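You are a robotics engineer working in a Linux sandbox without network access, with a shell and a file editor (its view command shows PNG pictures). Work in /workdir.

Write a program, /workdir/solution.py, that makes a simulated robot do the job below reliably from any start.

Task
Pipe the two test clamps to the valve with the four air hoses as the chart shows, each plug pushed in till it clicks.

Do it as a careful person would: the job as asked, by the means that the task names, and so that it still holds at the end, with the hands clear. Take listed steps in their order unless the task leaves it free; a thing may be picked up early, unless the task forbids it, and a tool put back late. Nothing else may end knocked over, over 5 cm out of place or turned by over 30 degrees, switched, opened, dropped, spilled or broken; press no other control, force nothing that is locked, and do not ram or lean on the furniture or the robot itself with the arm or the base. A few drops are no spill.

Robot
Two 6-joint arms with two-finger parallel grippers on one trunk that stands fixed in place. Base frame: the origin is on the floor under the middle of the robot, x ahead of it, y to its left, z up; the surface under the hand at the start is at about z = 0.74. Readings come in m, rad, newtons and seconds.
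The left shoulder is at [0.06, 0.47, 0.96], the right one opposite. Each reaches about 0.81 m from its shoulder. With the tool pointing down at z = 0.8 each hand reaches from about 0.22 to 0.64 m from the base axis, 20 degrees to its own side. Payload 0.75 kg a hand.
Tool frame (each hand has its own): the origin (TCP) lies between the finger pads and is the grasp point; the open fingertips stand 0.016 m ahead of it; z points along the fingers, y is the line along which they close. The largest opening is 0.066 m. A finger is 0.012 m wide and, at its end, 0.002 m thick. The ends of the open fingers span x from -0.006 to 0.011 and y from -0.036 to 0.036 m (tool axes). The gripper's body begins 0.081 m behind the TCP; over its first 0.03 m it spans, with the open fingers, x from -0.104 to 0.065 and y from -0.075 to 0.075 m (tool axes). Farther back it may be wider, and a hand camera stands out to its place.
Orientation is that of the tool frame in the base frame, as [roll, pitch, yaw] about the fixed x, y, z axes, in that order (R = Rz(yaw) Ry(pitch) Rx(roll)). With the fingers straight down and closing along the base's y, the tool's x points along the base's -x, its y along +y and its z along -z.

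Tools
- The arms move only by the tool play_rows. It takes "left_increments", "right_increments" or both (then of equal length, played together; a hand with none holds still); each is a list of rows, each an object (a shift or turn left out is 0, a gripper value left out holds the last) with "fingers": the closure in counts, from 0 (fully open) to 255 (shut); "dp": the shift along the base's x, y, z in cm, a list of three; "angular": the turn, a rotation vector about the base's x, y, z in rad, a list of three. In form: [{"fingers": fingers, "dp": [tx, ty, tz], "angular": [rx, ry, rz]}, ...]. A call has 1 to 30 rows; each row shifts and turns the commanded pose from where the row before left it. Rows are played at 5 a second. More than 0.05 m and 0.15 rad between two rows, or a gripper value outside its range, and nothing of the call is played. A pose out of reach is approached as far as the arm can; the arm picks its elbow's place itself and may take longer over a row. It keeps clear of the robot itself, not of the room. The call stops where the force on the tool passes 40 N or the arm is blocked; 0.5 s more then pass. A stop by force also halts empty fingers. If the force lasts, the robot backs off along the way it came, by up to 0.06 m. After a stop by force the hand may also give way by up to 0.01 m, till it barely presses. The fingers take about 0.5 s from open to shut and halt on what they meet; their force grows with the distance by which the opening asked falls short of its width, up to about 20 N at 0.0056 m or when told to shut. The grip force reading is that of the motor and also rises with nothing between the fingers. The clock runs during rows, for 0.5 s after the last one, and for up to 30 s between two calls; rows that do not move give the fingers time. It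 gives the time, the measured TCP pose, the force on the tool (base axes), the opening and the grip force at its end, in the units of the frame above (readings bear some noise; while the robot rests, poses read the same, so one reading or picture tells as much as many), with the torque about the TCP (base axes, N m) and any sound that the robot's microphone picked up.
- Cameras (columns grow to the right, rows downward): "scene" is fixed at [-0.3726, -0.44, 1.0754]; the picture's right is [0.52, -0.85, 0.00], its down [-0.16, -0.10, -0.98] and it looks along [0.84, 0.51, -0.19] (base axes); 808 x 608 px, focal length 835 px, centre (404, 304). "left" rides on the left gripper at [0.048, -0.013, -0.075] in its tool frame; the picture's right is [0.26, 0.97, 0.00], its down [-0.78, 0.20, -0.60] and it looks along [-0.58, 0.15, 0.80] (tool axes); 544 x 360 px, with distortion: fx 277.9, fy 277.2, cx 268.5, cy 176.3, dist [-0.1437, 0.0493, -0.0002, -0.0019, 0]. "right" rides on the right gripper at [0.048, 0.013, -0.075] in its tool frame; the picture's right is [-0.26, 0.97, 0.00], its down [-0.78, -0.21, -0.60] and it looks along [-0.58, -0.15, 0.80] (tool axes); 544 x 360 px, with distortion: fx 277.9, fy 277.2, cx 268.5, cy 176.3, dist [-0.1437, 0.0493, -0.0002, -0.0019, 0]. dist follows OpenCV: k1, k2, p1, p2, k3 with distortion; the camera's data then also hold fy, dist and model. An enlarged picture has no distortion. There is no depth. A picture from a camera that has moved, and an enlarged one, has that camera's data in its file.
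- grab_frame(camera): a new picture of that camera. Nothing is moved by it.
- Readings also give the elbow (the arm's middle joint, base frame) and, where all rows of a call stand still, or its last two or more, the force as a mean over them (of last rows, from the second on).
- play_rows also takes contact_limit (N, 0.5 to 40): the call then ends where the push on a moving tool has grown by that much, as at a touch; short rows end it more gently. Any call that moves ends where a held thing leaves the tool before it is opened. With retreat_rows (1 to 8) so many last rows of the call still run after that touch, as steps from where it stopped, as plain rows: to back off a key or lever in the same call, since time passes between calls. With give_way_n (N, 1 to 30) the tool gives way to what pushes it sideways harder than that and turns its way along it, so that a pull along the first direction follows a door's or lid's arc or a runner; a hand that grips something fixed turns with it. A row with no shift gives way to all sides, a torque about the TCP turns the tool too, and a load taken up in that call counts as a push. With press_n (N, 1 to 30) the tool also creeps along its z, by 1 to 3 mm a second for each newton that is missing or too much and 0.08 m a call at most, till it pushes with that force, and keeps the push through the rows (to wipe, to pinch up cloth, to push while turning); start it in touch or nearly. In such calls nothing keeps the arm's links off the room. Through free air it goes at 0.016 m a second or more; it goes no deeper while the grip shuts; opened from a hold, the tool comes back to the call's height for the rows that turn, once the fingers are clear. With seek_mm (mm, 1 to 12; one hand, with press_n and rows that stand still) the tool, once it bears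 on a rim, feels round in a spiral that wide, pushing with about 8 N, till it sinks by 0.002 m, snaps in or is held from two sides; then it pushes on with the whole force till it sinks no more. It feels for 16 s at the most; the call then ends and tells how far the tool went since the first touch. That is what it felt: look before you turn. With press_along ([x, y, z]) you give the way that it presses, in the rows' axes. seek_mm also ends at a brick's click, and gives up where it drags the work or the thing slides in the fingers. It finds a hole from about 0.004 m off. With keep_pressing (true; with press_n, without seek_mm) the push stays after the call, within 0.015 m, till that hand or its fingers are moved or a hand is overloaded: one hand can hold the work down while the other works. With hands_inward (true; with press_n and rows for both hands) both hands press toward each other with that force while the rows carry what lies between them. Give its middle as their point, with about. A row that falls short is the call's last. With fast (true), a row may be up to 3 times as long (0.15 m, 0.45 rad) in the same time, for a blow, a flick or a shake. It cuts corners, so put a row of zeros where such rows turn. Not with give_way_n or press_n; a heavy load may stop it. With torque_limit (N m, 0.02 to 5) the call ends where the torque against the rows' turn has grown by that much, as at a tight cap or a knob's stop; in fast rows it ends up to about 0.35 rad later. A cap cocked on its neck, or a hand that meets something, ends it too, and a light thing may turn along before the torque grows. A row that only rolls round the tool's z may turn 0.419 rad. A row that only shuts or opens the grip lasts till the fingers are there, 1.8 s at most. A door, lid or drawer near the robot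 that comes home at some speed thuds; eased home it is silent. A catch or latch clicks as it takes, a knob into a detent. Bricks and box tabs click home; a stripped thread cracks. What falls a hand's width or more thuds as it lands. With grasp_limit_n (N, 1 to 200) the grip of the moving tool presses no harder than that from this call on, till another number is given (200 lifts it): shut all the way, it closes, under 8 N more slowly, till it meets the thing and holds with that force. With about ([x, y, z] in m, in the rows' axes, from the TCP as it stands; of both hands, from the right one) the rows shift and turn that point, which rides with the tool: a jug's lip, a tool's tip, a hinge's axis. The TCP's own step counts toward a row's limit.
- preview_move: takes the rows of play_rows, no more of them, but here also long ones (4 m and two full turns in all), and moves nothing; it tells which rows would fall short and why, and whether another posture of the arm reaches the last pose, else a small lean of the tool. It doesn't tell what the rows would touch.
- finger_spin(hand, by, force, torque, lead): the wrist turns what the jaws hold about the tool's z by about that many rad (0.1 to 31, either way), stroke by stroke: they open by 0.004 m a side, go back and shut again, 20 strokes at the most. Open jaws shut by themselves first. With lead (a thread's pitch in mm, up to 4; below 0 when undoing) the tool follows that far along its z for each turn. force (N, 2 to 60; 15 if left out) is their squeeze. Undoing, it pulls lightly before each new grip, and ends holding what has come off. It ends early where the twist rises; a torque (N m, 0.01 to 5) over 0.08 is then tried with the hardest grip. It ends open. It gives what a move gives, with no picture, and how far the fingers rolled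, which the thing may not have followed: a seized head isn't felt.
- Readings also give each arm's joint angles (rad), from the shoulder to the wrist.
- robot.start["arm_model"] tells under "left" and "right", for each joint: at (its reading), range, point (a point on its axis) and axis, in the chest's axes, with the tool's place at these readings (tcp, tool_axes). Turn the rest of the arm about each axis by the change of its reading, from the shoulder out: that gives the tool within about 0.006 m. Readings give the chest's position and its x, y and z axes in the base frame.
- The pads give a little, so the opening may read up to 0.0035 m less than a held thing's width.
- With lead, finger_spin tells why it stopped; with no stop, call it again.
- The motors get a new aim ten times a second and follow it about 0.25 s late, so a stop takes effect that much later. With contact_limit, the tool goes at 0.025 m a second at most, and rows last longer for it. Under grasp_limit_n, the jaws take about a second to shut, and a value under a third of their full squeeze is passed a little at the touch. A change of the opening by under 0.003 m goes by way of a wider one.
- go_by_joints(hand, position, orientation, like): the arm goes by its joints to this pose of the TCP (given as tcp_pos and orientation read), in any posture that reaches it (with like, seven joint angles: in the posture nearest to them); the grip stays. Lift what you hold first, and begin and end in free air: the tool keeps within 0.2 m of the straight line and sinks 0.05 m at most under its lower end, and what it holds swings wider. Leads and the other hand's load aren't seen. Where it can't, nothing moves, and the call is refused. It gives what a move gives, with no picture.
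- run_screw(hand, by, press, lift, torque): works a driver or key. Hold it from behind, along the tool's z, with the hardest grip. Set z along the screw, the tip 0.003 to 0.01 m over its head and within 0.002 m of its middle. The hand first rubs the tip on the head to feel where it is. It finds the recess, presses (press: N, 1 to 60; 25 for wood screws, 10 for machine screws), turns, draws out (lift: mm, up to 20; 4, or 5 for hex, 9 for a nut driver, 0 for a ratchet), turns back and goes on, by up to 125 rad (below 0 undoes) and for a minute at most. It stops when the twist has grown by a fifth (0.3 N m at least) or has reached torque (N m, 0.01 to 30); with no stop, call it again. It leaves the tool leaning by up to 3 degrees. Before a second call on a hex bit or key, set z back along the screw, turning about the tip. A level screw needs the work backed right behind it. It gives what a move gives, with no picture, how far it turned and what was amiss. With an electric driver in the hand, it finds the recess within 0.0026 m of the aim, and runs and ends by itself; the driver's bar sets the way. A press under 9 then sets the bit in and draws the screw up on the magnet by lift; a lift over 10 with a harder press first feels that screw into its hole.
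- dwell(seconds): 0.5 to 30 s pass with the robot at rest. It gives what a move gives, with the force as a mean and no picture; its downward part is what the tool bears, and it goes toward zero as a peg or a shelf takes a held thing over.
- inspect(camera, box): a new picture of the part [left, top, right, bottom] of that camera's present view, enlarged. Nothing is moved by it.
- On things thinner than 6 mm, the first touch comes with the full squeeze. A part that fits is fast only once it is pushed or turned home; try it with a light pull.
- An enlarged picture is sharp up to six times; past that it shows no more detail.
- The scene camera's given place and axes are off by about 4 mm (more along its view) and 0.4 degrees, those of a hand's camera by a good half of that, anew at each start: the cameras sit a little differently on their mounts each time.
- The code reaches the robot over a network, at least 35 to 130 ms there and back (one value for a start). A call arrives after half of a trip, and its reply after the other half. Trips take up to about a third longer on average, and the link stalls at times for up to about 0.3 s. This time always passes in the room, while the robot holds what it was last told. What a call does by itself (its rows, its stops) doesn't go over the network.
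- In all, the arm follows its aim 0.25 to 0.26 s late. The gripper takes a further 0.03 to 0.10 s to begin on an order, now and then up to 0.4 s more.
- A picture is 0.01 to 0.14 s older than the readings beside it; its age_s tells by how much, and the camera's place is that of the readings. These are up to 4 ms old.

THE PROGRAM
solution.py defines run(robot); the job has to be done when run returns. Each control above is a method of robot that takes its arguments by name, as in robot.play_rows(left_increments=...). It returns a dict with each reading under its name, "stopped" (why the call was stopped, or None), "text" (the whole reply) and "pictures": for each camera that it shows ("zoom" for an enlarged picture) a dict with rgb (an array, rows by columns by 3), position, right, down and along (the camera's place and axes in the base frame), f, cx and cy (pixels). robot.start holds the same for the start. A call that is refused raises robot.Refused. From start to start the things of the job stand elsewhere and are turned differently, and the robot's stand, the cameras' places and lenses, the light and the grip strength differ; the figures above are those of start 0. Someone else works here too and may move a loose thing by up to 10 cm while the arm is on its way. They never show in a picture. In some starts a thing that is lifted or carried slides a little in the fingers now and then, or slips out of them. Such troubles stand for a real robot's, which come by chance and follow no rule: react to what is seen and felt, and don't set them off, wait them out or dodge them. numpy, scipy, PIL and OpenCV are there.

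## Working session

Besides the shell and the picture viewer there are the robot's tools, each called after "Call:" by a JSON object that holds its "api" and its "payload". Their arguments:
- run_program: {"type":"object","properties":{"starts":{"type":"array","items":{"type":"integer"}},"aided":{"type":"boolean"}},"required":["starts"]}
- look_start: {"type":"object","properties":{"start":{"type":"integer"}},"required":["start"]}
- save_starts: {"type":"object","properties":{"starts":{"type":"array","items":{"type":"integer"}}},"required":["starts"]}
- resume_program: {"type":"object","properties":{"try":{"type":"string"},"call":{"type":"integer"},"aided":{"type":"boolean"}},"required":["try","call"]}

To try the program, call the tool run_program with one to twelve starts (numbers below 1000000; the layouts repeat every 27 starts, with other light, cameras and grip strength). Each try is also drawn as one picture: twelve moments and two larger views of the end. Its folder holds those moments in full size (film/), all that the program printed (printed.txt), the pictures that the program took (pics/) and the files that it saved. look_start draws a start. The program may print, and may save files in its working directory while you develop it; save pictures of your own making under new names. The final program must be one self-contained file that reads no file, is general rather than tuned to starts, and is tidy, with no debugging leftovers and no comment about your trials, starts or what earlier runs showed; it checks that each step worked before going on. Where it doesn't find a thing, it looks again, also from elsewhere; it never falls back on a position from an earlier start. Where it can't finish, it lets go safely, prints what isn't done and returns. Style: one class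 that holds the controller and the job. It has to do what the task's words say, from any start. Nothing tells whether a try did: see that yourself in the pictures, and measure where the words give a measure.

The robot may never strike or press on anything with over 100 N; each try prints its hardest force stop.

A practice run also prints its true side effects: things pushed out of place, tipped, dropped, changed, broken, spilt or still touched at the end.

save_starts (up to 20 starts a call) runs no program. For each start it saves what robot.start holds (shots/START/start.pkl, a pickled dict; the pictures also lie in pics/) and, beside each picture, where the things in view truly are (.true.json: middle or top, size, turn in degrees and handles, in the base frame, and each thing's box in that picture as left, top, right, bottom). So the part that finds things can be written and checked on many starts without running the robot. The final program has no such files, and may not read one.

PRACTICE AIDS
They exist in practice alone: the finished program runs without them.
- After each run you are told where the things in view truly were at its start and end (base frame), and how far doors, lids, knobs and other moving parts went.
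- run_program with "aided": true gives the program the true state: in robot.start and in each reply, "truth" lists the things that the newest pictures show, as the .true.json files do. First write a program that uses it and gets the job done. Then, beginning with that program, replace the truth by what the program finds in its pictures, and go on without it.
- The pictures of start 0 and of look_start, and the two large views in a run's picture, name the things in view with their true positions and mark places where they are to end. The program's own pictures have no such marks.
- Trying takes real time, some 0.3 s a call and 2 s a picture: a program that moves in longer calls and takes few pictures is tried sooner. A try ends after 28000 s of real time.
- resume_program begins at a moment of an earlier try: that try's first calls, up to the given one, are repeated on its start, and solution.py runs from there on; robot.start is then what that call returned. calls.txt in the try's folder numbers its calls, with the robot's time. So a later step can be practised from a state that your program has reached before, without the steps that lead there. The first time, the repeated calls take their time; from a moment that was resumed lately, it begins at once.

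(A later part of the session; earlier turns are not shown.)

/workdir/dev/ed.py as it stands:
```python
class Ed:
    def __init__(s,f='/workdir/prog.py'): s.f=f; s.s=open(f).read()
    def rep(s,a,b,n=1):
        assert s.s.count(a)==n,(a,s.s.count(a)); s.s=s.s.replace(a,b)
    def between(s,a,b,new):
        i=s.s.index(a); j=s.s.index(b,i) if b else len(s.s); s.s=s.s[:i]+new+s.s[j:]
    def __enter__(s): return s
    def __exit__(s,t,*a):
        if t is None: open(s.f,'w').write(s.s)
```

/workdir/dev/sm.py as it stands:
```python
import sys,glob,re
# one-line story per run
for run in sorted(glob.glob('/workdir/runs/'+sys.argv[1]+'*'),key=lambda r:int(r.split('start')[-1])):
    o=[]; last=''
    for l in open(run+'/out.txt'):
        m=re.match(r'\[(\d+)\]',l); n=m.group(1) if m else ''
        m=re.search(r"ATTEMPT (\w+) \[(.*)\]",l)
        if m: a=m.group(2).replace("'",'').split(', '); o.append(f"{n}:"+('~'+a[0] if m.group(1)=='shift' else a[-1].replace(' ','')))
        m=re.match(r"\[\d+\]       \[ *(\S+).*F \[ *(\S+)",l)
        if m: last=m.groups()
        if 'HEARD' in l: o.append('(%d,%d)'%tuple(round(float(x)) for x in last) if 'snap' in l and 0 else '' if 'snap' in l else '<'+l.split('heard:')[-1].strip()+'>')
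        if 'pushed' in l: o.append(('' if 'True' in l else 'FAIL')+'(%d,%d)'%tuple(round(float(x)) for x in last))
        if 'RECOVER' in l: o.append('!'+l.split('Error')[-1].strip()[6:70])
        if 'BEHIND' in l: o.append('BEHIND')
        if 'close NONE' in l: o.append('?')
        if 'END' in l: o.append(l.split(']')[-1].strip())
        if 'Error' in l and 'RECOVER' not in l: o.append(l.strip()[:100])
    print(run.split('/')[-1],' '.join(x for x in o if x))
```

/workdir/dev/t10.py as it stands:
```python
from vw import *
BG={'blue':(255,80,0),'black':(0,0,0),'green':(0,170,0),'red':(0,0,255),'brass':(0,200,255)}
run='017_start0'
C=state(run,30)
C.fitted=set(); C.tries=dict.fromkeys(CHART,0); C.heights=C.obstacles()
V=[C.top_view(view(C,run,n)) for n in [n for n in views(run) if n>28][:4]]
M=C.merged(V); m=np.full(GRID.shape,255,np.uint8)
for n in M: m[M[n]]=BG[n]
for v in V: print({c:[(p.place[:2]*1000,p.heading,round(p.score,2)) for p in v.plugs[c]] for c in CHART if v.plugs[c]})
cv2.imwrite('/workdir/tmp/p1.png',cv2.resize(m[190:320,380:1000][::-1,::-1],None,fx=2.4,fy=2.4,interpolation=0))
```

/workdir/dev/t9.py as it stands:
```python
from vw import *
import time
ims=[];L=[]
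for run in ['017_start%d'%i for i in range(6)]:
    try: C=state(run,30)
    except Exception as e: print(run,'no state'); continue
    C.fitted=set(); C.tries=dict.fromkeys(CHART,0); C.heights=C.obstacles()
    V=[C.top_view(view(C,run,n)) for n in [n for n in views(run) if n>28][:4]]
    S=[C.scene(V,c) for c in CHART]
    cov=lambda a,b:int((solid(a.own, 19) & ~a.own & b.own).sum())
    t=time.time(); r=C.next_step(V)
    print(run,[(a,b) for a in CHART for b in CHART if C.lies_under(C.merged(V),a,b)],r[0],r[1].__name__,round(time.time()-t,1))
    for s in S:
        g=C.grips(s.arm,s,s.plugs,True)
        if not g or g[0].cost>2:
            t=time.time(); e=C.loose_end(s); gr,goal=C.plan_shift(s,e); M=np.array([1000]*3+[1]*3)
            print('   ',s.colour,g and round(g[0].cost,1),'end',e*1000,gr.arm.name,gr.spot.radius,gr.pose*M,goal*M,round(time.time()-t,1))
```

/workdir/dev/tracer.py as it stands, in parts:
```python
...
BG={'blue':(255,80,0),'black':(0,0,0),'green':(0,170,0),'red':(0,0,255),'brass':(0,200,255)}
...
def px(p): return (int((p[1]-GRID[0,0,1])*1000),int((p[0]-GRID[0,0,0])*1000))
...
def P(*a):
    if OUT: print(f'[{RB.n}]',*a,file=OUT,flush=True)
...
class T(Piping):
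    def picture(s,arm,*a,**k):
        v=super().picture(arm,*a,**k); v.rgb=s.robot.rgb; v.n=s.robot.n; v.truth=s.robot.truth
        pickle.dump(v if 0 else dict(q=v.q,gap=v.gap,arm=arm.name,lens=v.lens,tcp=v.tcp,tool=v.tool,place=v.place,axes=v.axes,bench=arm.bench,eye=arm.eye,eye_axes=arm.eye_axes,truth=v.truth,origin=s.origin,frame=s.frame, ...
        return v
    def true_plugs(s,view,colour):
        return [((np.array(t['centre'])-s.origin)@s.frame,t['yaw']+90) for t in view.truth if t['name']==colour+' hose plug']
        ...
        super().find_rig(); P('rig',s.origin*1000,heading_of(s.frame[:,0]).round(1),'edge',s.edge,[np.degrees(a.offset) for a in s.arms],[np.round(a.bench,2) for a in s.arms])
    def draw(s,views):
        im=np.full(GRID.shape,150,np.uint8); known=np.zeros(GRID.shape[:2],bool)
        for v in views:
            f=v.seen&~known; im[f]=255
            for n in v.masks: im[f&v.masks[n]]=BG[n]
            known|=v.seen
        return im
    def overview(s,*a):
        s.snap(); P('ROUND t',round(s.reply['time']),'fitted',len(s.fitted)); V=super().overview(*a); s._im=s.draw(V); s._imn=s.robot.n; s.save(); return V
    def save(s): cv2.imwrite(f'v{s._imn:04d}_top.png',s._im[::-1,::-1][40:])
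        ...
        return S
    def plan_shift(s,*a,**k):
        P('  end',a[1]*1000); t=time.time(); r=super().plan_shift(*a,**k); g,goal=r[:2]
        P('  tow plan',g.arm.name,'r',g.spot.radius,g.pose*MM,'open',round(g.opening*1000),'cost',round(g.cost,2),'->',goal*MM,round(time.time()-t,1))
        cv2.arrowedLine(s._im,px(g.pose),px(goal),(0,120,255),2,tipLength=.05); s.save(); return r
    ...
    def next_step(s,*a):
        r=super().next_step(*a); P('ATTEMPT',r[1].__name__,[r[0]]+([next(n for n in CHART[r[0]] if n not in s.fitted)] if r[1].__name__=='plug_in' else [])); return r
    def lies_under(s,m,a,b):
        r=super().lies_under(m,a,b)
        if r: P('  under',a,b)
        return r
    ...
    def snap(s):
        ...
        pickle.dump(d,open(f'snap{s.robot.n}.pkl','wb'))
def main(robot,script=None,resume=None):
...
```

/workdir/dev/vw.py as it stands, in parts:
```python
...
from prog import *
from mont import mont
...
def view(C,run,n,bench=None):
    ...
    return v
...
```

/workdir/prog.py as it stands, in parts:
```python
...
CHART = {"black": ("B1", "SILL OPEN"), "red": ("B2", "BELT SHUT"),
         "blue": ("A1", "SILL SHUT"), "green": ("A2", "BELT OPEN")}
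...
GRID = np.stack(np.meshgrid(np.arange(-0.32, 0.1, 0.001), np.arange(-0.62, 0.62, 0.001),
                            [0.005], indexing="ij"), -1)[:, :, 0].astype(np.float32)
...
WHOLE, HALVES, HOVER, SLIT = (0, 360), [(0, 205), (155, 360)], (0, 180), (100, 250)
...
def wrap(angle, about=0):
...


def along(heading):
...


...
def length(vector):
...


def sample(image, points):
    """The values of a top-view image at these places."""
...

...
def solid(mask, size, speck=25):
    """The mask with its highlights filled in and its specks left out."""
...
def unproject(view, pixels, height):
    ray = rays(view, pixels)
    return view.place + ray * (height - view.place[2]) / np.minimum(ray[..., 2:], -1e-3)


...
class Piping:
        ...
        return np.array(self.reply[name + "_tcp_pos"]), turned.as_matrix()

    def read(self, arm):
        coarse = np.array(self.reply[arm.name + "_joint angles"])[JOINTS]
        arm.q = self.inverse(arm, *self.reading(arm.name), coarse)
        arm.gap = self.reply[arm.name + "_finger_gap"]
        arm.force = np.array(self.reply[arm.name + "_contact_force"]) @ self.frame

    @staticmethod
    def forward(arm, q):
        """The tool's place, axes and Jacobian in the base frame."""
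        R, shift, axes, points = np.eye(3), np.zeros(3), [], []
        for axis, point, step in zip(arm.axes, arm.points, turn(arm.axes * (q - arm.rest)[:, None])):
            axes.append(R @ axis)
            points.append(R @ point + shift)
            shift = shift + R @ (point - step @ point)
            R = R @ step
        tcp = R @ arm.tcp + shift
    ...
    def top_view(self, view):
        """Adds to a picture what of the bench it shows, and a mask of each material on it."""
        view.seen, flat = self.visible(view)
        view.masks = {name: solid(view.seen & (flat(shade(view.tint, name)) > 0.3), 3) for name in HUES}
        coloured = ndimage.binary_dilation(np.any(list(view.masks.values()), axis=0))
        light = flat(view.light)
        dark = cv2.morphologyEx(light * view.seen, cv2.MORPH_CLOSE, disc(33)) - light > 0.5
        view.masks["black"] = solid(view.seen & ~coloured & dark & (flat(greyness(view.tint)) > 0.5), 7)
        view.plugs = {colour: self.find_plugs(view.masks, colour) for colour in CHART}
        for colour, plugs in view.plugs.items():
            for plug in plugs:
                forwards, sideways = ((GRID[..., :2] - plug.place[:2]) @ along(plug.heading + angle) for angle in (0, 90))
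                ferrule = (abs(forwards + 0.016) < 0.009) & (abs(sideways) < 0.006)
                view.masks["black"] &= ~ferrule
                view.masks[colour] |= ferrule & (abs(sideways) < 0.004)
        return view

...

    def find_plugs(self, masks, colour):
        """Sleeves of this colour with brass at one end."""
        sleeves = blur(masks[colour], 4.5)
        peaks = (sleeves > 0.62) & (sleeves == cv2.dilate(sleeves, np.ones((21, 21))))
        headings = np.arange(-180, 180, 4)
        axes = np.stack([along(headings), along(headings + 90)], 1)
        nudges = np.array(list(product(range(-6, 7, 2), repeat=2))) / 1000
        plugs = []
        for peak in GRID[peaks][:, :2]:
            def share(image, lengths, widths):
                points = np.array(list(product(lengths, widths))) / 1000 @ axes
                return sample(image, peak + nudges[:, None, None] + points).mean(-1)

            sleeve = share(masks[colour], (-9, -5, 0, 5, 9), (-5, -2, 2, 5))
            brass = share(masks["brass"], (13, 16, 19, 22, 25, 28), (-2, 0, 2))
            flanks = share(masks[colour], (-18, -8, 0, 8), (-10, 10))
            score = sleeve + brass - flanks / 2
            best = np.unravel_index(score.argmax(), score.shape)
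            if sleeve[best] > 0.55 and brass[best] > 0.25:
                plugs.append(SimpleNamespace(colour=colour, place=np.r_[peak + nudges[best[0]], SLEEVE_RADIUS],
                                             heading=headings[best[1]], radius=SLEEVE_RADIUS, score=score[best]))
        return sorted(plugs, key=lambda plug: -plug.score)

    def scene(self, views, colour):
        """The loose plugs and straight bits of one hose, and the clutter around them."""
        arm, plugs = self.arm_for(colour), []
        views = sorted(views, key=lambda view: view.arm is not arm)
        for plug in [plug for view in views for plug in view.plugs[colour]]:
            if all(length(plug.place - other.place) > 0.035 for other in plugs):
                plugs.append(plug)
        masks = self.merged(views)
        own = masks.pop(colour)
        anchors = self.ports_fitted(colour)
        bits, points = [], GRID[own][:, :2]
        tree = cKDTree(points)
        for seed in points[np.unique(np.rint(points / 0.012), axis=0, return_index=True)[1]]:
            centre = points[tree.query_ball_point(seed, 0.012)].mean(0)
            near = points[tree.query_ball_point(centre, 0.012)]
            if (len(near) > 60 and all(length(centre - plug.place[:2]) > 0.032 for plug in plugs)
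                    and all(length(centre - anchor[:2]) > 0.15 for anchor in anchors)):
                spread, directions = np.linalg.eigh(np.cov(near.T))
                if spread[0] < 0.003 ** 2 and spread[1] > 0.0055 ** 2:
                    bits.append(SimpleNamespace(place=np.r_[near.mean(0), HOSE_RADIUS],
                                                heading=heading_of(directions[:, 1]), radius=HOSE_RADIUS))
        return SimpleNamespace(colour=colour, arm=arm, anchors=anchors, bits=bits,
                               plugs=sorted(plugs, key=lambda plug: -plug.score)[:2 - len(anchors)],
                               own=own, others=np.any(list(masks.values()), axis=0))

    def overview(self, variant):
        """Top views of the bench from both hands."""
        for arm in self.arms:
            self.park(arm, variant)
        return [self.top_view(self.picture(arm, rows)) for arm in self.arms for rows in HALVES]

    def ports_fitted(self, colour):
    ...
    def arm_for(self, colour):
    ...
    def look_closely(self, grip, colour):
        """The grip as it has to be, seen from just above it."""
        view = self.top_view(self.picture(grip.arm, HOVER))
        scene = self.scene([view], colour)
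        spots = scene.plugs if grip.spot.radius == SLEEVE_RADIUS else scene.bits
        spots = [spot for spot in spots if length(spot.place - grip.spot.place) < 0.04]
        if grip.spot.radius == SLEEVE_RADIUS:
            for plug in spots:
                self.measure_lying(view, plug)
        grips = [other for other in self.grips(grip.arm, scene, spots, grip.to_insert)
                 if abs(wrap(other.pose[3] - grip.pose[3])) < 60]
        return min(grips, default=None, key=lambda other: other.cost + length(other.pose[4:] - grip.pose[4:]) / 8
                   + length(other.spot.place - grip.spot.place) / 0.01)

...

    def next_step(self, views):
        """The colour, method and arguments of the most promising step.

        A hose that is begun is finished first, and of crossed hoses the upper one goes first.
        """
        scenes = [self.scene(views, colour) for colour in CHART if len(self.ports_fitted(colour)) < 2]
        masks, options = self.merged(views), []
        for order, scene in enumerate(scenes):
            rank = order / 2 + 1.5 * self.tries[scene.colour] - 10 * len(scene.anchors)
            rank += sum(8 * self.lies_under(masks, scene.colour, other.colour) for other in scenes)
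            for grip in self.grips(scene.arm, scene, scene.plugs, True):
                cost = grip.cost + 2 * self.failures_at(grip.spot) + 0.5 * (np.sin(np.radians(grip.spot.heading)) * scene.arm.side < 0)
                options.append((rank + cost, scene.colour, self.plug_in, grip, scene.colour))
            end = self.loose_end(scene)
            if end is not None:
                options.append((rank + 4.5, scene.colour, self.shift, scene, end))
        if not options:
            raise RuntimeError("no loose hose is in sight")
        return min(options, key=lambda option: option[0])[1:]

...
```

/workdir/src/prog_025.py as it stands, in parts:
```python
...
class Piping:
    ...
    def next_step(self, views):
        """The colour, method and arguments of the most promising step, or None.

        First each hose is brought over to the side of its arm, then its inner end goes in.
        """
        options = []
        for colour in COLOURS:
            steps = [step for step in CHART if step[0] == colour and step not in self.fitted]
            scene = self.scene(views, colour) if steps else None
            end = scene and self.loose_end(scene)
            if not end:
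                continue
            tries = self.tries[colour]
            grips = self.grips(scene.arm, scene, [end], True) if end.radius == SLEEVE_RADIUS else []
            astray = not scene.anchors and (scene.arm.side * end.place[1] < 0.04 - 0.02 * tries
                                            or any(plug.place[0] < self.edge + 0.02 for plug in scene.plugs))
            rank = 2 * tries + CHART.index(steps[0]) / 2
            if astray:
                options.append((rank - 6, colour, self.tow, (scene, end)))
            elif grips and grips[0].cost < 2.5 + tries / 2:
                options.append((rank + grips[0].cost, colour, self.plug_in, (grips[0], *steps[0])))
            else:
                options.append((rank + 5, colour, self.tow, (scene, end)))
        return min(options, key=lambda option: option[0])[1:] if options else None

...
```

View /workdir/tmp/p1.png

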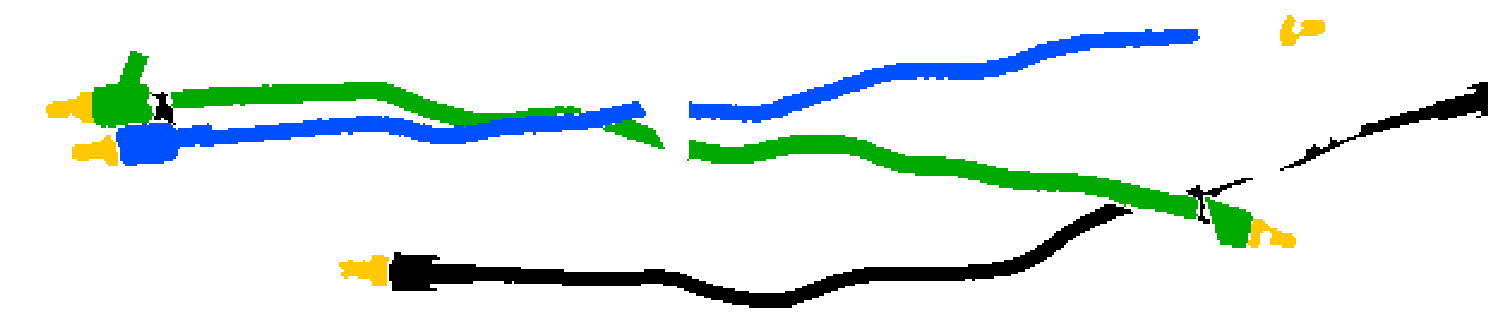

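```bash
cd /workdir/dev && python3 - <<'E'
from ed import Ed
with Ed() as e:
    e.between('''    @staticmethod
    def merged''','    def find_plugs','''    def survey(self, views):
        """The masks and plugs on the bench, each place taken from the picture that shows most around it."""
        views = [self.top_view(view) for view in views]
        margins = [cv2.distanceTransform(view.seen.astype(np.uint8), cv2.DIST_L2, 3) for view in views]
        source = np.argmax(margins, axis=0)
        masks = {name: np.choose(source, [view.masks[name] for view in views]) for name in views[0].masks}
        found = [(sample(margin, plug.place), plug) for view, margin in zip(views, margins) for plug in view.plugs]
        plugs = []
        for _, plug in sorted(found, key=lambda pair: -pair[0]):
            if all(other.colour != plug.colour or length(plug.place - other.place) > 0.035 for other in plugs):
                plugs.append(plug)
        return SimpleNamespace(masks=masks, plugs=sorted(plugs, key=lambda plug: -plug.score))

''')
    e.between('''        view.plugs = {colour''','''        return view
''','''        view.plugs = [plug for colour in CHART for plug in self.find_plugs(view.masks, colour)]
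        for plug in view.plugs:
            forwards, sideways = ((GRID[..., :2] - plug.place[:2]) @ along(plug.heading + angle) for angle in (0, 90))
            ferrule = (abs(forwards + 0.016) < 0.009) & (abs(sideways) < 0.006)
            view.masks["black"] &= ~ferrule
            view.masks[plug.colour] |= ferrule & (abs(sideways) < 0.004)
''')
    e.rep("        return sorted(plugs, key=lambda plug: -plug.score)\n\n    def scene","        return plugs\n\n    def scene")
    e.between('    def scene(self, views','        bits, points','''    def scene(self, bench, colour):
        """The loose plugs and straight bits of one hose, and the clutter around them."""
        own, anchors = bench.masks[colour], self.ports_fitted(colour)
        others = np.any([mask for name, mask in bench.masks.items() if name != colour], axis=0)
        plugs = [plug for plug in bench.plugs if plug.colour == colour][:2 - len(anchors)]
''')
    e.between('        return SimpleNamespace(colour=colour, arm=arm, anchors','\n    def overview','''        return SimpleNamespace(colour=colour, arm=self.arm_for(colour), anchors=anchors, plugs=plugs, bits=bits,
                               own=own, others=others)
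''')
    e.rep('"""Top views of the bench from both hands."""','"""The whole bench as both hands see it from above."""')
    e.rep("return [self.top_view(self.picture(arm, rows)) for arm in self.arms for rows in HALVES]","return self.survey([self.picture(arm, rows) for arm in self.arms for rows in HALVES])")
    e.rep('''        view = self.top_view(self.picture(grip.arm, HOVER))
        scene = self.scene([view], colour)''','''        view = self.picture(grip.arm, HOVER)
        scene = self.scene(self.survey([view]), colour)''')
    e.rep("def next_step(self, views)","def next_step(self, bench)")
    e.rep("self.scene(views, colour) for colour in CHART","self.scene(bench, colour) for colour in CHART")
    e.rep("masks, options = self.merged(views), []","options = []")
    e.rep("self.lies_under(masks, scene","self.lies_under(bench.masks, scene")
with Ed('tracer.py') as e:
    e.between('    def draw(s,views)','    def plan_shift','''    def survey(s,views):
        B=super().survey(views); B.views=views
        im=np.full(GRID.shape,150,np.uint8); im[np.any([v.seen for v in views],0)]=255
        for n in B.masks: im[B.masks[n]]=BG[n]
        for p in B.plugs: cv2.line(im,px(p.place),px(p.place[:2]+.05*along(p.heading)),(255,0,255),2)
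        if len(views)>1: s._im=im; s._imn=s.robot.n; s.save()
        return B
    def overview(s,*a):
        s.snap(); P('ROUND t',round(s.reply['time']),'fitted',len(s.fitted)); return super().overview(*a)
    def save(s): cv2.imwrite(f'v{s._imn:04d}_top.png',s._im[::-1,::-1][40:])
    def scene(s,B,colour,*a,**k):
        S=super().scene(B,colour,*a,**k); views=B.views
        if len(views)>1:
            for p in S.bits: cv2.circle(s._im,px(p.place),1,(0,255,255),-1)
            s.save()
        else: cv2.imwrite(f'v{s.robot.n:04d}_near.jpg',views[0].rgb[...,::-1])
        P('  scene',colour,len(views),[(np.round(p.place[:2]*1000),int(p.heading),round(float(p.score),2)) for p in S.plugs],len(S.bits),'| true',list({(*np.round(p[:3]*1000).astype(int).tolist(),int(wrap(h))) for v in views for p,h in s.true_plugs(v,colour)}))
        return S
''')
with Ed('t9.py') as e:
    e.rep("V=[C.top_view(view(C,run,n)) for n in [n for n in views(run) if n>28][:4]]","V=C.survey([view(C,run,n) for n in [n for n in views(run) if n>28][:4]])")
    e.rep("C.merged(V)","V.masks")
E
python3 t9.py; cd ..; cat > solution.py <<'E'
import sys; sys.path[:0]=['/workdir','/workdir/dev']
import tracer
def run(robot): tracer.main(robot)
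E
cp solution.py src/stub.py
```

```text
017_start0 [('black', 'blue'), ('green', 'black'), ('green', 'blue')] red plug_in 1.7
    blue 3.0 end [-61.  321.    7.5] left 0.0033 [-58.7 290.9  16.   96.    0.    0. ] [-100.  310.   20.   90.    0.    0.] 1.6
    green [] end [ -93.  -129.     7.5] right 0.0033 [-77.7 -63.3  16.   83.5   0.    0. ] [-120. -130.   20.  115.    0.    0.] 1.3
017_start1 [] black plug_in 1.7
    green [] end [-145.   -74.     7.5] right 0.0033 [-148.2  -38.7   17.2   92.2    0.   -10. ] [ -80.  -190.    21.2  115.     0.     0. ] 2.5
017_start2 [] black plug_in 1.7
017_start3 [] black plug_in 1.7
017_start4 [] red plug_in 2.0
    black [] end [-27.  127.    7.5] left 0.0075 [-31.  129.4  19.2  84.    0.  -20. ] [-80.  270.   23.2  65.    0.    0. ] 0.3
017_start5 [('black', 'blue'), ('red', 'black'), ('red', 'blue'), ('red', 'green'), ('green', 'black')] blue shift 1.9
    blue [] end [-173.   291.     7.5] left 0.0075 [-171.9  289.3   16.   304.     0.     0. ] [-80. 410.  20. 270.   0.   0.] 1.8
```

```bash
cd /workdir/dev && python3 - <<'E'
from ed import Ed
with Ed('t10.py') as e:
    e.rep("V=[C.top_view(view(C,run,n)) for n in [n for n in views(run) if n>28][:4]]","V=C.survey([view(C,run,n) for n in [n for n in views(run) if n>28][:4]])")
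    e.rep("C.merged(V)","V.masks")
    e.between("for v in V: print","cv2.imwrite","print([(p.colour,p.place[:2]*1000,p.heading,round(p.score,2)) for p in V.plugs])\n")
E
python3 t10.py
```

```text
[('black', array([-114.,  207.]), np.int64(88), np.float64(2.0)), ('red', array([-161., -371.]), np.int64(-84), np.float64(2.0)), ('green', array([-44., 330.]), np.int64(96), np.float64(2.0)), ('blue', array([-61., 321.]), np.int64(96), np.float64(1.95)), ('black', array([ -41., -243.]), np.int64(-76), np.float64(1.83)), ('red', array([-208.,   98.]), np.int64(92), np.float64(1.78)), ('green', array([ -93., -129.]), np.int64(-104), np.float64(1.78))]
```

View /workdir/tmp/p1.png

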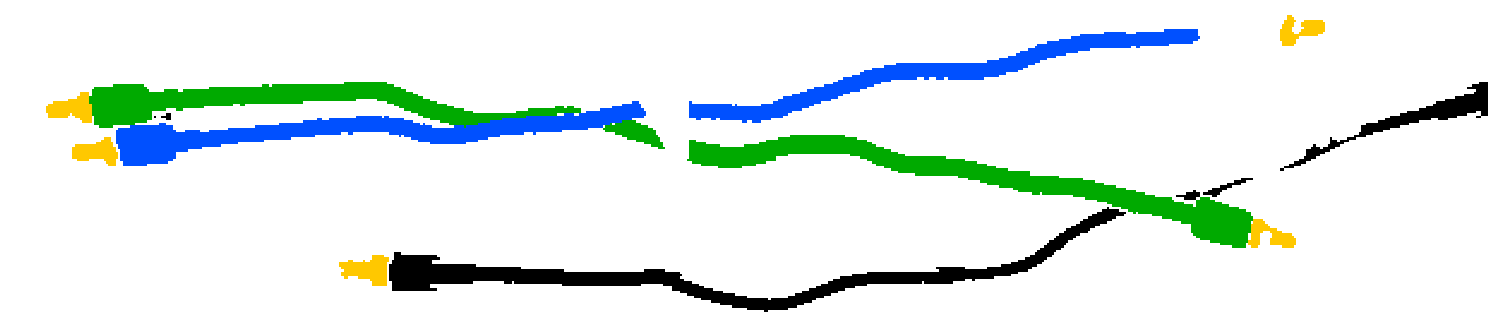

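```bash
cd /workdir/dev && python3 - <<'E'
from ed import Ed
with Ed() as e:
    e.rep('''view.masks["black"] &= ~ferrule
''','''view.masks["black"] = solid(view.masks["black"] & ~ferrule, 1)
''')
E
python3 t9.py | grep -v '^ '
```

```text
017_start0 [('black', 'green'), ('green', 'blue')] red plug_in 1.5
017_start1 [] black plug_in 1.6
017_start2 [] black plug_in 1.8
017_start3 [] black plug_in 1.7
017_start4 [] red plug_in 1.8
017_start5 [('black', 'blue'), ('red', 'black'), ('red', 'blue'), ('red', 'green'), ('green', 'black')] blue shift 1.7
```

Call:
{"api": "run_program", "payload": {"starts": [0,1,2,3,4,5], "aided": true}}

```text
start 0: the program ran to its end; ended at 607 s after 505 calls; force stops 0; side effects: none; picture: runs/025_start0/film.png
truly, at the start (base frame, m): blue air hose middle [0.446, 0.097, 0.746]; blue hose plug middle [0.424, 0.334, 0.747], turned 7.0 degrees; blue hose plug middle [0.475, -0.14, 0.747], turned -176.0 degrees; black air hose middle [0.389, -0.012, 0.743]; black hose plug middle [0.372, 0.224, 0.747], turned -2.0 degrees; black hose plug middle [0.449, -0.241, 0.747], turned -166.0 degrees; green air hose middle [0.428, 0.107, 0.745]; green hose plug middle [0.441, 0.345, 0.747], turned 5.0 degrees; green hose plug middle [0.393, -0.129, 0.748], turned 166.0 degrees; red air hose middle [0.3, -0.13, 0.743]; red hose plug middle [0.329, -0.366, 0.747], turned -174.0 degrees
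truly, at the end (base frame, m): blue air hose middle [0.351, 0.172, 0.763]; blue hose plug middle [0.471, 0.085, 0.78], turned -90.0 degrees; blue hose plug middle [0.471, 0.265, 0.78], turned -90.0 degrees; black air hose middle [0.35, 0.12, 0.759]; black hose plug middle [0.471, 0.035, 0.78], turned -90.0 degrees; black hose plug middle [0.471, 0.205, 0.78], turned -90.0 degrees; green air hose middle [0.356, -0.135, 0.764]; green hose plug middle [0.471, -0.015, 0.78], turned -88.0 degrees; green hose plug middle [0.471, -0.245, 0.779], turned -88.0 degrees; red air hose middle [0.348, -0.124, 0.759]; red hose plug middle [0.471, -0.185, 0.78], turned -90.0 degrees; red hose plug middle [0.471, -0.065, 0.78], turned -90.0 degrees
Setback: the green plug has shifted in the fingers.
fitted 8

start 1: the program ran to its end; ended at 1471 s after 1199 calls; force stops 1, the hardest at 40 N; side effects: rig green b on the floor; rig green a is still touched; picture: runs/025_start1/film.png
truly, at the start (base frame, m): blue air hose middle [0.463, 0.145, 0.743]; blue hose plug middle [0.454, 0.383, 0.747], turned 4.0 degrees; blue hose plug middle [0.483, -0.092, 0.747], turned -176.0 degrees; black air hose middle [0.42, -0.08, 0.743]; black hose plug middle [0.425, 0.158, 0.747], turned 0.0 degrees; black hose plug middle [0.426, -0.318, 0.747], turned -180.0 degrees; green air hose middle [0.375, 0.213, 0.743]; green hose plug middle [0.374, 0.451, 0.747], turned 2.0 degrees; green hose plug middle [0.388, -0.024, 0.747], turned -178.0 degrees; red air hose middle [0.364, 0.012, 0.743]; red hose plug middle [0.351, 0.25, 0.747], turned 5.0 degrees; red hose plug middle [0.388, -0.225, 0.747], turned -176.0 degrees
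truly, at the end (base frame, m): blue air hose middle [0.4, 0.225, 0.762]; blue hose plug middle [0.521, 0.135, 0.78], turned -90.0 degrees; blue hose plug middle [0.52, 0.315, 0.78], turned -90.0 degrees; black air hose middle [0.4, 0.169, 0.759]; black hose plug middle [0.521, 0.085, 0.78], turned -90.0 degrees; black hose plug middle [0.52, 0.255, 0.78], turned -90.0 degrees; green air hose middle [0.226, 0.048, 0.046]; green hose plug middle [0.144, -0.049, 0.109], turned -9.0 degrees; green hose plug middle [0.311, -0.095, 0.008], turned 11.0 degrees; red air hose middle [0.322, -0.012, 0.714]; red hose plug middle [0.518, -0.015, 0.78], turned -90.0 degrees; red hose plug middle [0.239, -0.006, 0.526], turned 119.0 degrees
Setback: the red plug does not click into B2.
Setback: the right fingers do not hold what they should.
Setback: the right arm was stopped: stopped in row 30 (right hand): the force on the tool passed its limit at 40 N (the readings are from after the stop); the commanded pose is now the measured one.
Setback: the right fingers do not hold what they should.
Setback: the right fingers do not hold what they should.
Setback: the right fingers do not hold what they should.
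Setback: the right fingers do not hold what they should.
Setback: the right fingers do not hold what they should.
Setback: the right fingers do not hold what they should.
Setback: the right fingers do not hold what they should.
Setback: the green plug has shifted in the fingers.
Setback: the green plug has shifted in the fingers.
Setback: the right fingers do not hold what they should.
Setback: the right fingers do not hold what they should.
Setback: the right fingers do not hold what they should.
Setback: the right fingers do not hold what they should.
Setback: the right fingers do not hold what they should.
Setback: the right fingers do not hold what they should.
Setback: the right fingers do not hold what they should.
Setback: the right fingers do not hold what they should.
Setback: the right arm was stopped: stopped in row 18 (right hand): the held thing left the tool; the commanded pose is now the measured one.
Setback: the right fingers do not hold what they should.
Setback: the right fingers do not hold what they should.
Setback: the right fingers do not hold what they should.
fitted 5

start 2: the program ran to its end; ended at 970 s after 912 calls; force stops 0; side effects: rig green a on the floor; picture: runs/025_start2/film.png
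truly, at the start (base frame, m): blue air hose middle [0.46, -0.048, 0.743]; blue hose plug middle [0.462, 0.19, 0.747], turned 1.0 degrees; blue hose plug middle [0.468, -0.286, 0.747], turned -179.0 degrees; black air hose middle [0.403, -0.021, 0.743]; black hose plug middle [0.416, 0.217, 0.747], turned -2.0 degrees; black hose plug middle [0.403, -0.259, 0.747], turned 178.0 degrees; green air hose middle [0.365, 0.105, 0.743]; green hose plug middle [0.382, 0.342, 0.747], turned -3.0 degrees; green hose plug middle [0.359, -0.133, 0.747], turned 177.0 degrees; red air hose middle [0.322, -0.042, 0.743]; red hose plug middle [0.331, 0.196, 0.747], turned -1.0 degrees; red hose plug middle [0.324, -0.28, 0.747], turned 179.0 degrees
truly, at the end (base frame, m): blue air hose middle [0.4, 0.176, 0.763]; blue hose plug middle [0.521, 0.085, 0.78], turned -90.0 degrees; blue hose plug middle [0.521, 0.265, 0.78], turned -90.0 degrees; black air hose middle [0.401, 0.12, 0.76]; black hose plug middle [0.521, 0.035, 0.78], turned -89.0 degrees; black hose plug middle [0.521, 0.205, 0.78], turned -91.0 degrees; green air hose middle [0.167, -0.194, 0.029]; green hose plug middle [0.384, -0.117, 0.008], turned 117.0 degrees; green hose plug middle [-0.06, -0.185, 0.053], turned -105.0 degrees; red air hose middle [0.398, -0.125, 0.759]; red hose plug middle [0.521, -0.185, 0.78], turned -89.0 degrees; red hose plug middle [0.52, -0.065, 0.779], turned -91.0 degrees
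Setback: the green plug does not click into A2.
Setback: the green plug does not click into A2.
Setback: the green plug does not click into A2.
Setback: no loose hose is in sight.
Setback: no loose hose is in sight.
Setback: no loose hose is in sight.
Setback: no loose hose is in sight.
Setback: no loose hose is in sight.
Setback: no loose hose is in sight.
Setback: no loose hose is in sight.
Setback: no loose hose is in sight.
Setback: no loose hose is in sight.
Setback: no loose hose is in sight.
Setback: no loose hose is in sight.
Setback: no loose hose is in sight.
Setback: no loose hose is in sight.
Setback: no loose hose is in sight.
Setback: no loose hose is in sight.
Setback: no loose hose is in sight.
Setback: no loose hose is in sight.
Setback: no loose hose is in sight.
Setback: no loose hose is in sight.
Setback: no loose hose is in sight.
fitted 6

start 3: the program ran to its end; ended at 863 s after 725 calls; force stops 1, the hardest at 40 N; side effects: none; picture: runs/025_start3/film.png
truly, at the start (base frame, m): blue air hose middle [0.451, 0.098, 0.743]; blue hose plug middle [0.453, 0.336, 0.747], turned 1.0 degrees; blue hose plug middle [0.46, -0.14, 0.747], turned -179.0 degrees; black air hose middle [0.434, -0.096, 0.743]; black hose plug middle [0.421, 0.142, 0.747], turned 4.0 degrees; black hose plug middle [0.458, -0.333, 0.747], turned -176.0 degrees; green air hose middle [0.492, 0.038, 0.743]; green hose plug middle [0.504, 0.276, 0.747], turned -2.0 degrees; green hose plug middle [0.491, -0.2, 0.747], turned 178.0 degrees; red air hose middle [0.317, -0.069, 0.743]; red hose plug middle [0.311, 0.169, 0.747], turned 3.0 degrees; red hose plug middle [0.334, -0.307, 0.747], turned -177.0 degrees
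truly, at the end (base frame, m): blue air hose middle [0.433, 0.196, 0.775]; blue hose plug middle [0.518, 0.086, 0.78], turned -92.0 degrees; blue hose plug middle [0.521, 0.265, 0.78], turned 91.0 degrees; black air hose middle [0.402, 0.126, 0.759]; black hose plug middle [0.521, 0.035, 0.78], turned -90.0 degrees; black hose plug middle [0.521, 0.205, 0.78], turned -91.0 degrees; green air hose middle [0.405, -0.14, 0.768]; green hose plug middle [0.521, -0.245, 0.78], turned 95.0 degrees; green hose plug middle [0.52, -0.015, 0.78], turned -106.0 degrees; red air hose middle [0.398, -0.125, 0.759]; red hose plug middle [0.521, -0.185, 0.78], turned -88.0 degrees; red hose plug middle [0.521, -0.065, 0.78], turned -91.0 degrees
Setback: the left arm was stopped: stopped in row 15 (left hand): the force on the tool passed its limit at 40 N (the readings are from after the stop); the commanded pose is now the measured one.
Setback: no hold on the blue hose where it was seen.
Setback: no hold on the blue hose where it was seen.
Setback: no hold on the blue hose where it was seen.
Setback: the left fingers do not hold what they should.
fitted 8

start 4: the program ran to its end; ended at 729 s after 605 calls; force stops 0; side effects: none; picture: runs/025_start4/film.png
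truly, at the start (base frame, m): blue air hose middle [0.416, -0.016, 0.743]; blue hose plug middle [0.412, 0.222, 0.747], turned 2.0 degrees; blue hose plug middle [0.43, -0.253, 0.747], turned -178.0 degrees; black air hose middle [0.452, -0.088, 0.743]; black hose plug middle [0.457, 0.15, 0.747], turned 0.0 degrees; black hose plug middle [0.459, -0.326, 0.747], turned -180.0 degrees; green air hose middle [0.364, 0.027, 0.743]; green hose plug middle [0.347, 0.264, 0.747], turned 6.0 degrees; green hose plug middle [0.393, -0.21, 0.747], turned -175.0 degrees; red air hose middle [0.327, -0.022, 0.743]; red hose plug middle [0.31, 0.215, 0.747], turned 5.0 degrees; red hose plug middle [0.355, -0.258, 0.747], turned -175.0 degrees
truly, at the end (base frame, m): blue air hose middle [0.351, 0.174, 0.76]; blue hose plug middle [0.471, 0.085, 0.78], turned -89.0 degrees; blue hose plug middle [0.471, 0.265, 0.78], turned -90.0 degrees; black air hose middle [0.351, 0.117, 0.76]; black hose plug middle [0.471, 0.035, 0.78], turned -90.0 degrees; black hose plug middle [0.471, 0.205, 0.78], turned -90.0 degrees; green air hose middle [0.355, -0.129, 0.765]; green hose plug middle [0.471, -0.015, 0.78], turned -90.0 degrees; green hose plug middle [0.471, -0.245, 0.78], turned -90.0 degrees; red air hose middle [0.348, -0.127, 0.76]; red hose plug middle [0.471, -0.185, 0.78], turned -89.0 degrees; red hose plug middle [0.471, -0.065, 0.78], turned -91.0 degrees
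Setback: the green plug has shifted in the fingers.
fitted 8

start 5: the program ran to its end; ended at 1284 s after 975 calls; force stops 0; side effects: rig black a on the floor; rig green is still touched; picture: runs/025_start5/film.png
truly, at the start (base frame, m): blue air hose middle [0.345, 0.034, 0.746]; blue hose plug middle [0.261, 0.256, 0.747], turned 31.0 degrees; blue hose plug middle [0.389, -0.199, 0.747], turned -179.0 degrees; black air hose middle [0.307, 0.026, 0.746]; black hose plug middle [0.371, 0.253, 0.747], turned -4.0 degrees; green air hose middle [0.302, -0.056, 0.745]; green hose plug middle [0.364, -0.287, 0.747], turned -169.0 degrees; red air hose middle [0.276, -0.033, 0.743]; red hose plug middle [0.328, 0.199, 0.747], turned -13.0 degrees; red hose plug middle [0.243, -0.269, 0.747], turned 171.0 degrees
truly, at the end (base frame, m): blue air hose middle [0.252, 0.063, 0.042]; blue hose plug middle [0.164, 0.038, 0.054], turned 61.0 degrees; blue hose plug middle [0.104, 0.129, 0.054], turned 84.0 degrees; black air hose middle [0.191, 0.296, 0.018]; black hose plug middle [0.028, 0.381, 0.008], turned -89.0 degrees; green air hose middle [0.113, -0.091, 0.12]; red air hose middle [0.217, -0.148, 0.714]; red hose plug middle [0.42, -0.115, 0.78], turned -89.0 degrees
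Setback: the left arm fell short.
Setback: the left arm fell short.
Setback: the left arm fell short.
Setback: the left arm fell short.
Setback: the left arm fell short.
Setback: the black plug does not click into B1.
Setback: the red plug does not click into B2.
Setback: the right arm fell short.
Setback: the right arm fell short.
Setback: the right fingers do not hold what they should.
Setback: the right fingers do not hold what they should.
Setback: the right fingers do not hold what they should.
Setback: the right fingers do not hold what they should.
Setback: the right fingers do not hold what they should.
Setback: the green plug has shifted in the fingers.
Setback: the green plug does not click into A2.
Setback: the right fingers do not hold what they should.
Setback: the right arm fell short.
Setback: the right fingers do not hold what they should.
Setback: the right fingers do not hold what they should.
Setback: the right arm fell short.
Setback: no loose hose is in sight.
Setback: the right fingers do not hold what they should.
Setback: the right arm fell short.
Setback: no loose hose is in sight.
Setback: the right fingers do not hold what they should.
Setback: the right fingers do not hold what they should.
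fitted 2
```

```bash
cd /workdir; python3 dev/sm.py 025 | sed 's/the//g; s/fingers do not hold what y should/nohold/g' | cut -c1-900; grep -h "taken err" runs/025_start*/out.txt | sed 's/.*grip//' | sort -n | uniq -c | awk '{printf "%s:%s ",$2,$1}'
```

```text
025_start0 32:B1 (14,4) 89:SILLOPEN (15,-3) 140:B2 (14,3) 193:BELTSHUT (13,0) 244:A1 (16,-4) 300:SILLSHUT (16,-4) 354:A2 ? ? !green plug has shifted in  fingers') 402:A2 (14,-1) 457:BELTOPEN (12,0) END fitted 8 t 606.7 real 1065
025_start1 32:B1 (15,-3) 87:SILLOPEN (15,0) 141:B2 FAIL(-2,-1) FAIL(-2,3) FAIL(-2,1) FAIL(-2,3) !red plug does not click into B2') 259:A1 (15,0) 320:SILLSHUT (16,-2) 379:B2 FAIL(1,0) (15,-1) 460:~red !right nohold') 490:~red !right arm was stopped: stopped in row 30 (right hand):  force 523:~red !right nohold') 553:BELTSHUT !right nohold') 579:~green 607:~red !right nohold') 637:~red !right nohold') 666:~red !right nohold') 696:~red !right nohold') 723:~red !right nohold') 753:A2 !green plug has shifted in  fingers') 797:A2 !green plug has shifted in  fingers') <thud> <thud, thud> 841:~red !right nohold') 872:~red !right nohold') 903:~red !right nohold') 933:~red !right nohold') 964:~red !right nohold') 994:~red !right nohold') 1022:~red !right nohold') 1053:~red !right nohold') 1083:~red !right arm was stopped: stopped in row 18 (right hand):  held  1112:~red !right nohold') 1142:~red !
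025_start2 32:B1 (15,-5) 91:SILLOPEN (15,4) 146:B2 (14,1) 203:BELTSHUT (14,-5) 254:A1 FAIL(1,5) (16,1) 336:SILLSHUT (16,0) 392:~green 419:A2 FAIL(-2,1) FAIL(0,2) FAIL(-3,4) FAIL(-1,-3) !green plug does not click into A2') 539:A2 FAIL(-5,3) FAIL(-4,5) FAIL(-4,2) FAIL(-5,3) !green plug does not click into A2') 673:A2 FAIL(-3,2) FAIL(-4,5) FAIL(-2,4) FAIL(-3,-3) !green plug does not click into A2') <thud, thud, thud> <thud> !oose hose is in sight') !oose hose is in sight') !oose hose is in sight') !oose hose is in sight') !oose hose is in sight') !oose hose is in sight') !oose hose is in sight') !oose hose is in sight') !oose hose is in sight') !oose hose is in sight') !oose hose is in sight') !oose hose is in sight') !oose hose is in sight') !oose hose is in sight') !oose hose is in sight') !oose hose is in sight') !oose hose is in sight') !oose hose is in sight') !oose hose is in sight') 
025_start3 32:B2 (14,3) 91:BELTSHUT (15,0) 145:A1 (16,-1) 201:B1 (16,6) 258:SILLOPEN FAIL(1,4) (13,2) 330:~blue !left arm was stopped: stopped in row 15 (left hand):  force o 362:~blue !old on  blue hose where it was seen') 384:~blue ? !old on  blue hose where it was seen') 406:~blue ? ? ? !old on  blue hose where it was seen') 426:~blue 456:~blue 484:~blue !left nohold') 510:SILLSHUT (16,-1) 561:~green 589:~green 615:A2 (12,7) 671:BELTOPEN (16,0) END fitted 8 t 863.1 real 1473
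025_start4 32:B2 FAIL(0,-2) (14,-1) 107:BELTSHUT FAIL(0,2) (13,0) 179:A1 FAIL(3,-4) (15,4) 253:SILLSHUT (13,-1) 301:~black 327:B1 (13,-5) 381:SILLOPEN (12,-3) 431:~green 458:A2 !green plug has shifted in  fingers') 501:A2 (13,-7) 556:BELTOPEN (13,-3) END fitted 8 t 728.5 real 1211
025_start5 32:~blue 58:A1 (15,-1) 113:SILLSHUT !left arm fell short') 126:SILLSHUT !left arm fell short') 139:SILLSHUT !left arm fell short') 152:~blue !left arm fell short') 165:~blue !left arm fell short') 178:B1 FAIL(-34,4) FAIL(-21,10) FAIL(-12,10) FAIL(-5,5) !black plug does not click into B1') <pop, thud, thud, thud> <thud, thud> 320:B2 FAIL(-4,-3) FAIL(4,-1) FAIL(-4,-1) FAIL(-4,-2) !red plug does not click into B2') 421:B2 (12,-2) 475:~red !right arm fell short') 490:~red !right arm fell short') 507:~red !right nohold') 533:~red !right nohold') 557:~red !right nohold') 583:~red !right nohold') 609:~red !right nohold') 632:A2 !green plug has shifted in  fingers') 672:A2 FAIL(1,-4) FAIL(0,-4) FAIL(0,-1) FAIL(1,0) !green plug does not click into A2') <thud, thud, thud> 767:~red !right nohold') 790:~red !right arm fell short') 816:~red !right nohold') 841:~red !right nohold') 864:~red
19.7:1 19.8:2 19.9:2 20.0:1 20.4:2 20.5:1 22.1:1 22.4:1 22.8:2 22.9:1 23.0:2 23.1:1 23.2:2 23.4:1 23.6:1 23.7:1 25.7:1 25.8:1 25.9:2 26.0:2 26.3:1 26.4:2 26.5:1 28.5:1 28.7:1 28.8:1 29.0:3 29.1:3 29.2:1 29.5:1 32.3:1 32.7:1 32.8:2 32.9:4 33.0:3 33.1:3 33.2:1 33.4:2 33.6:1 
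```

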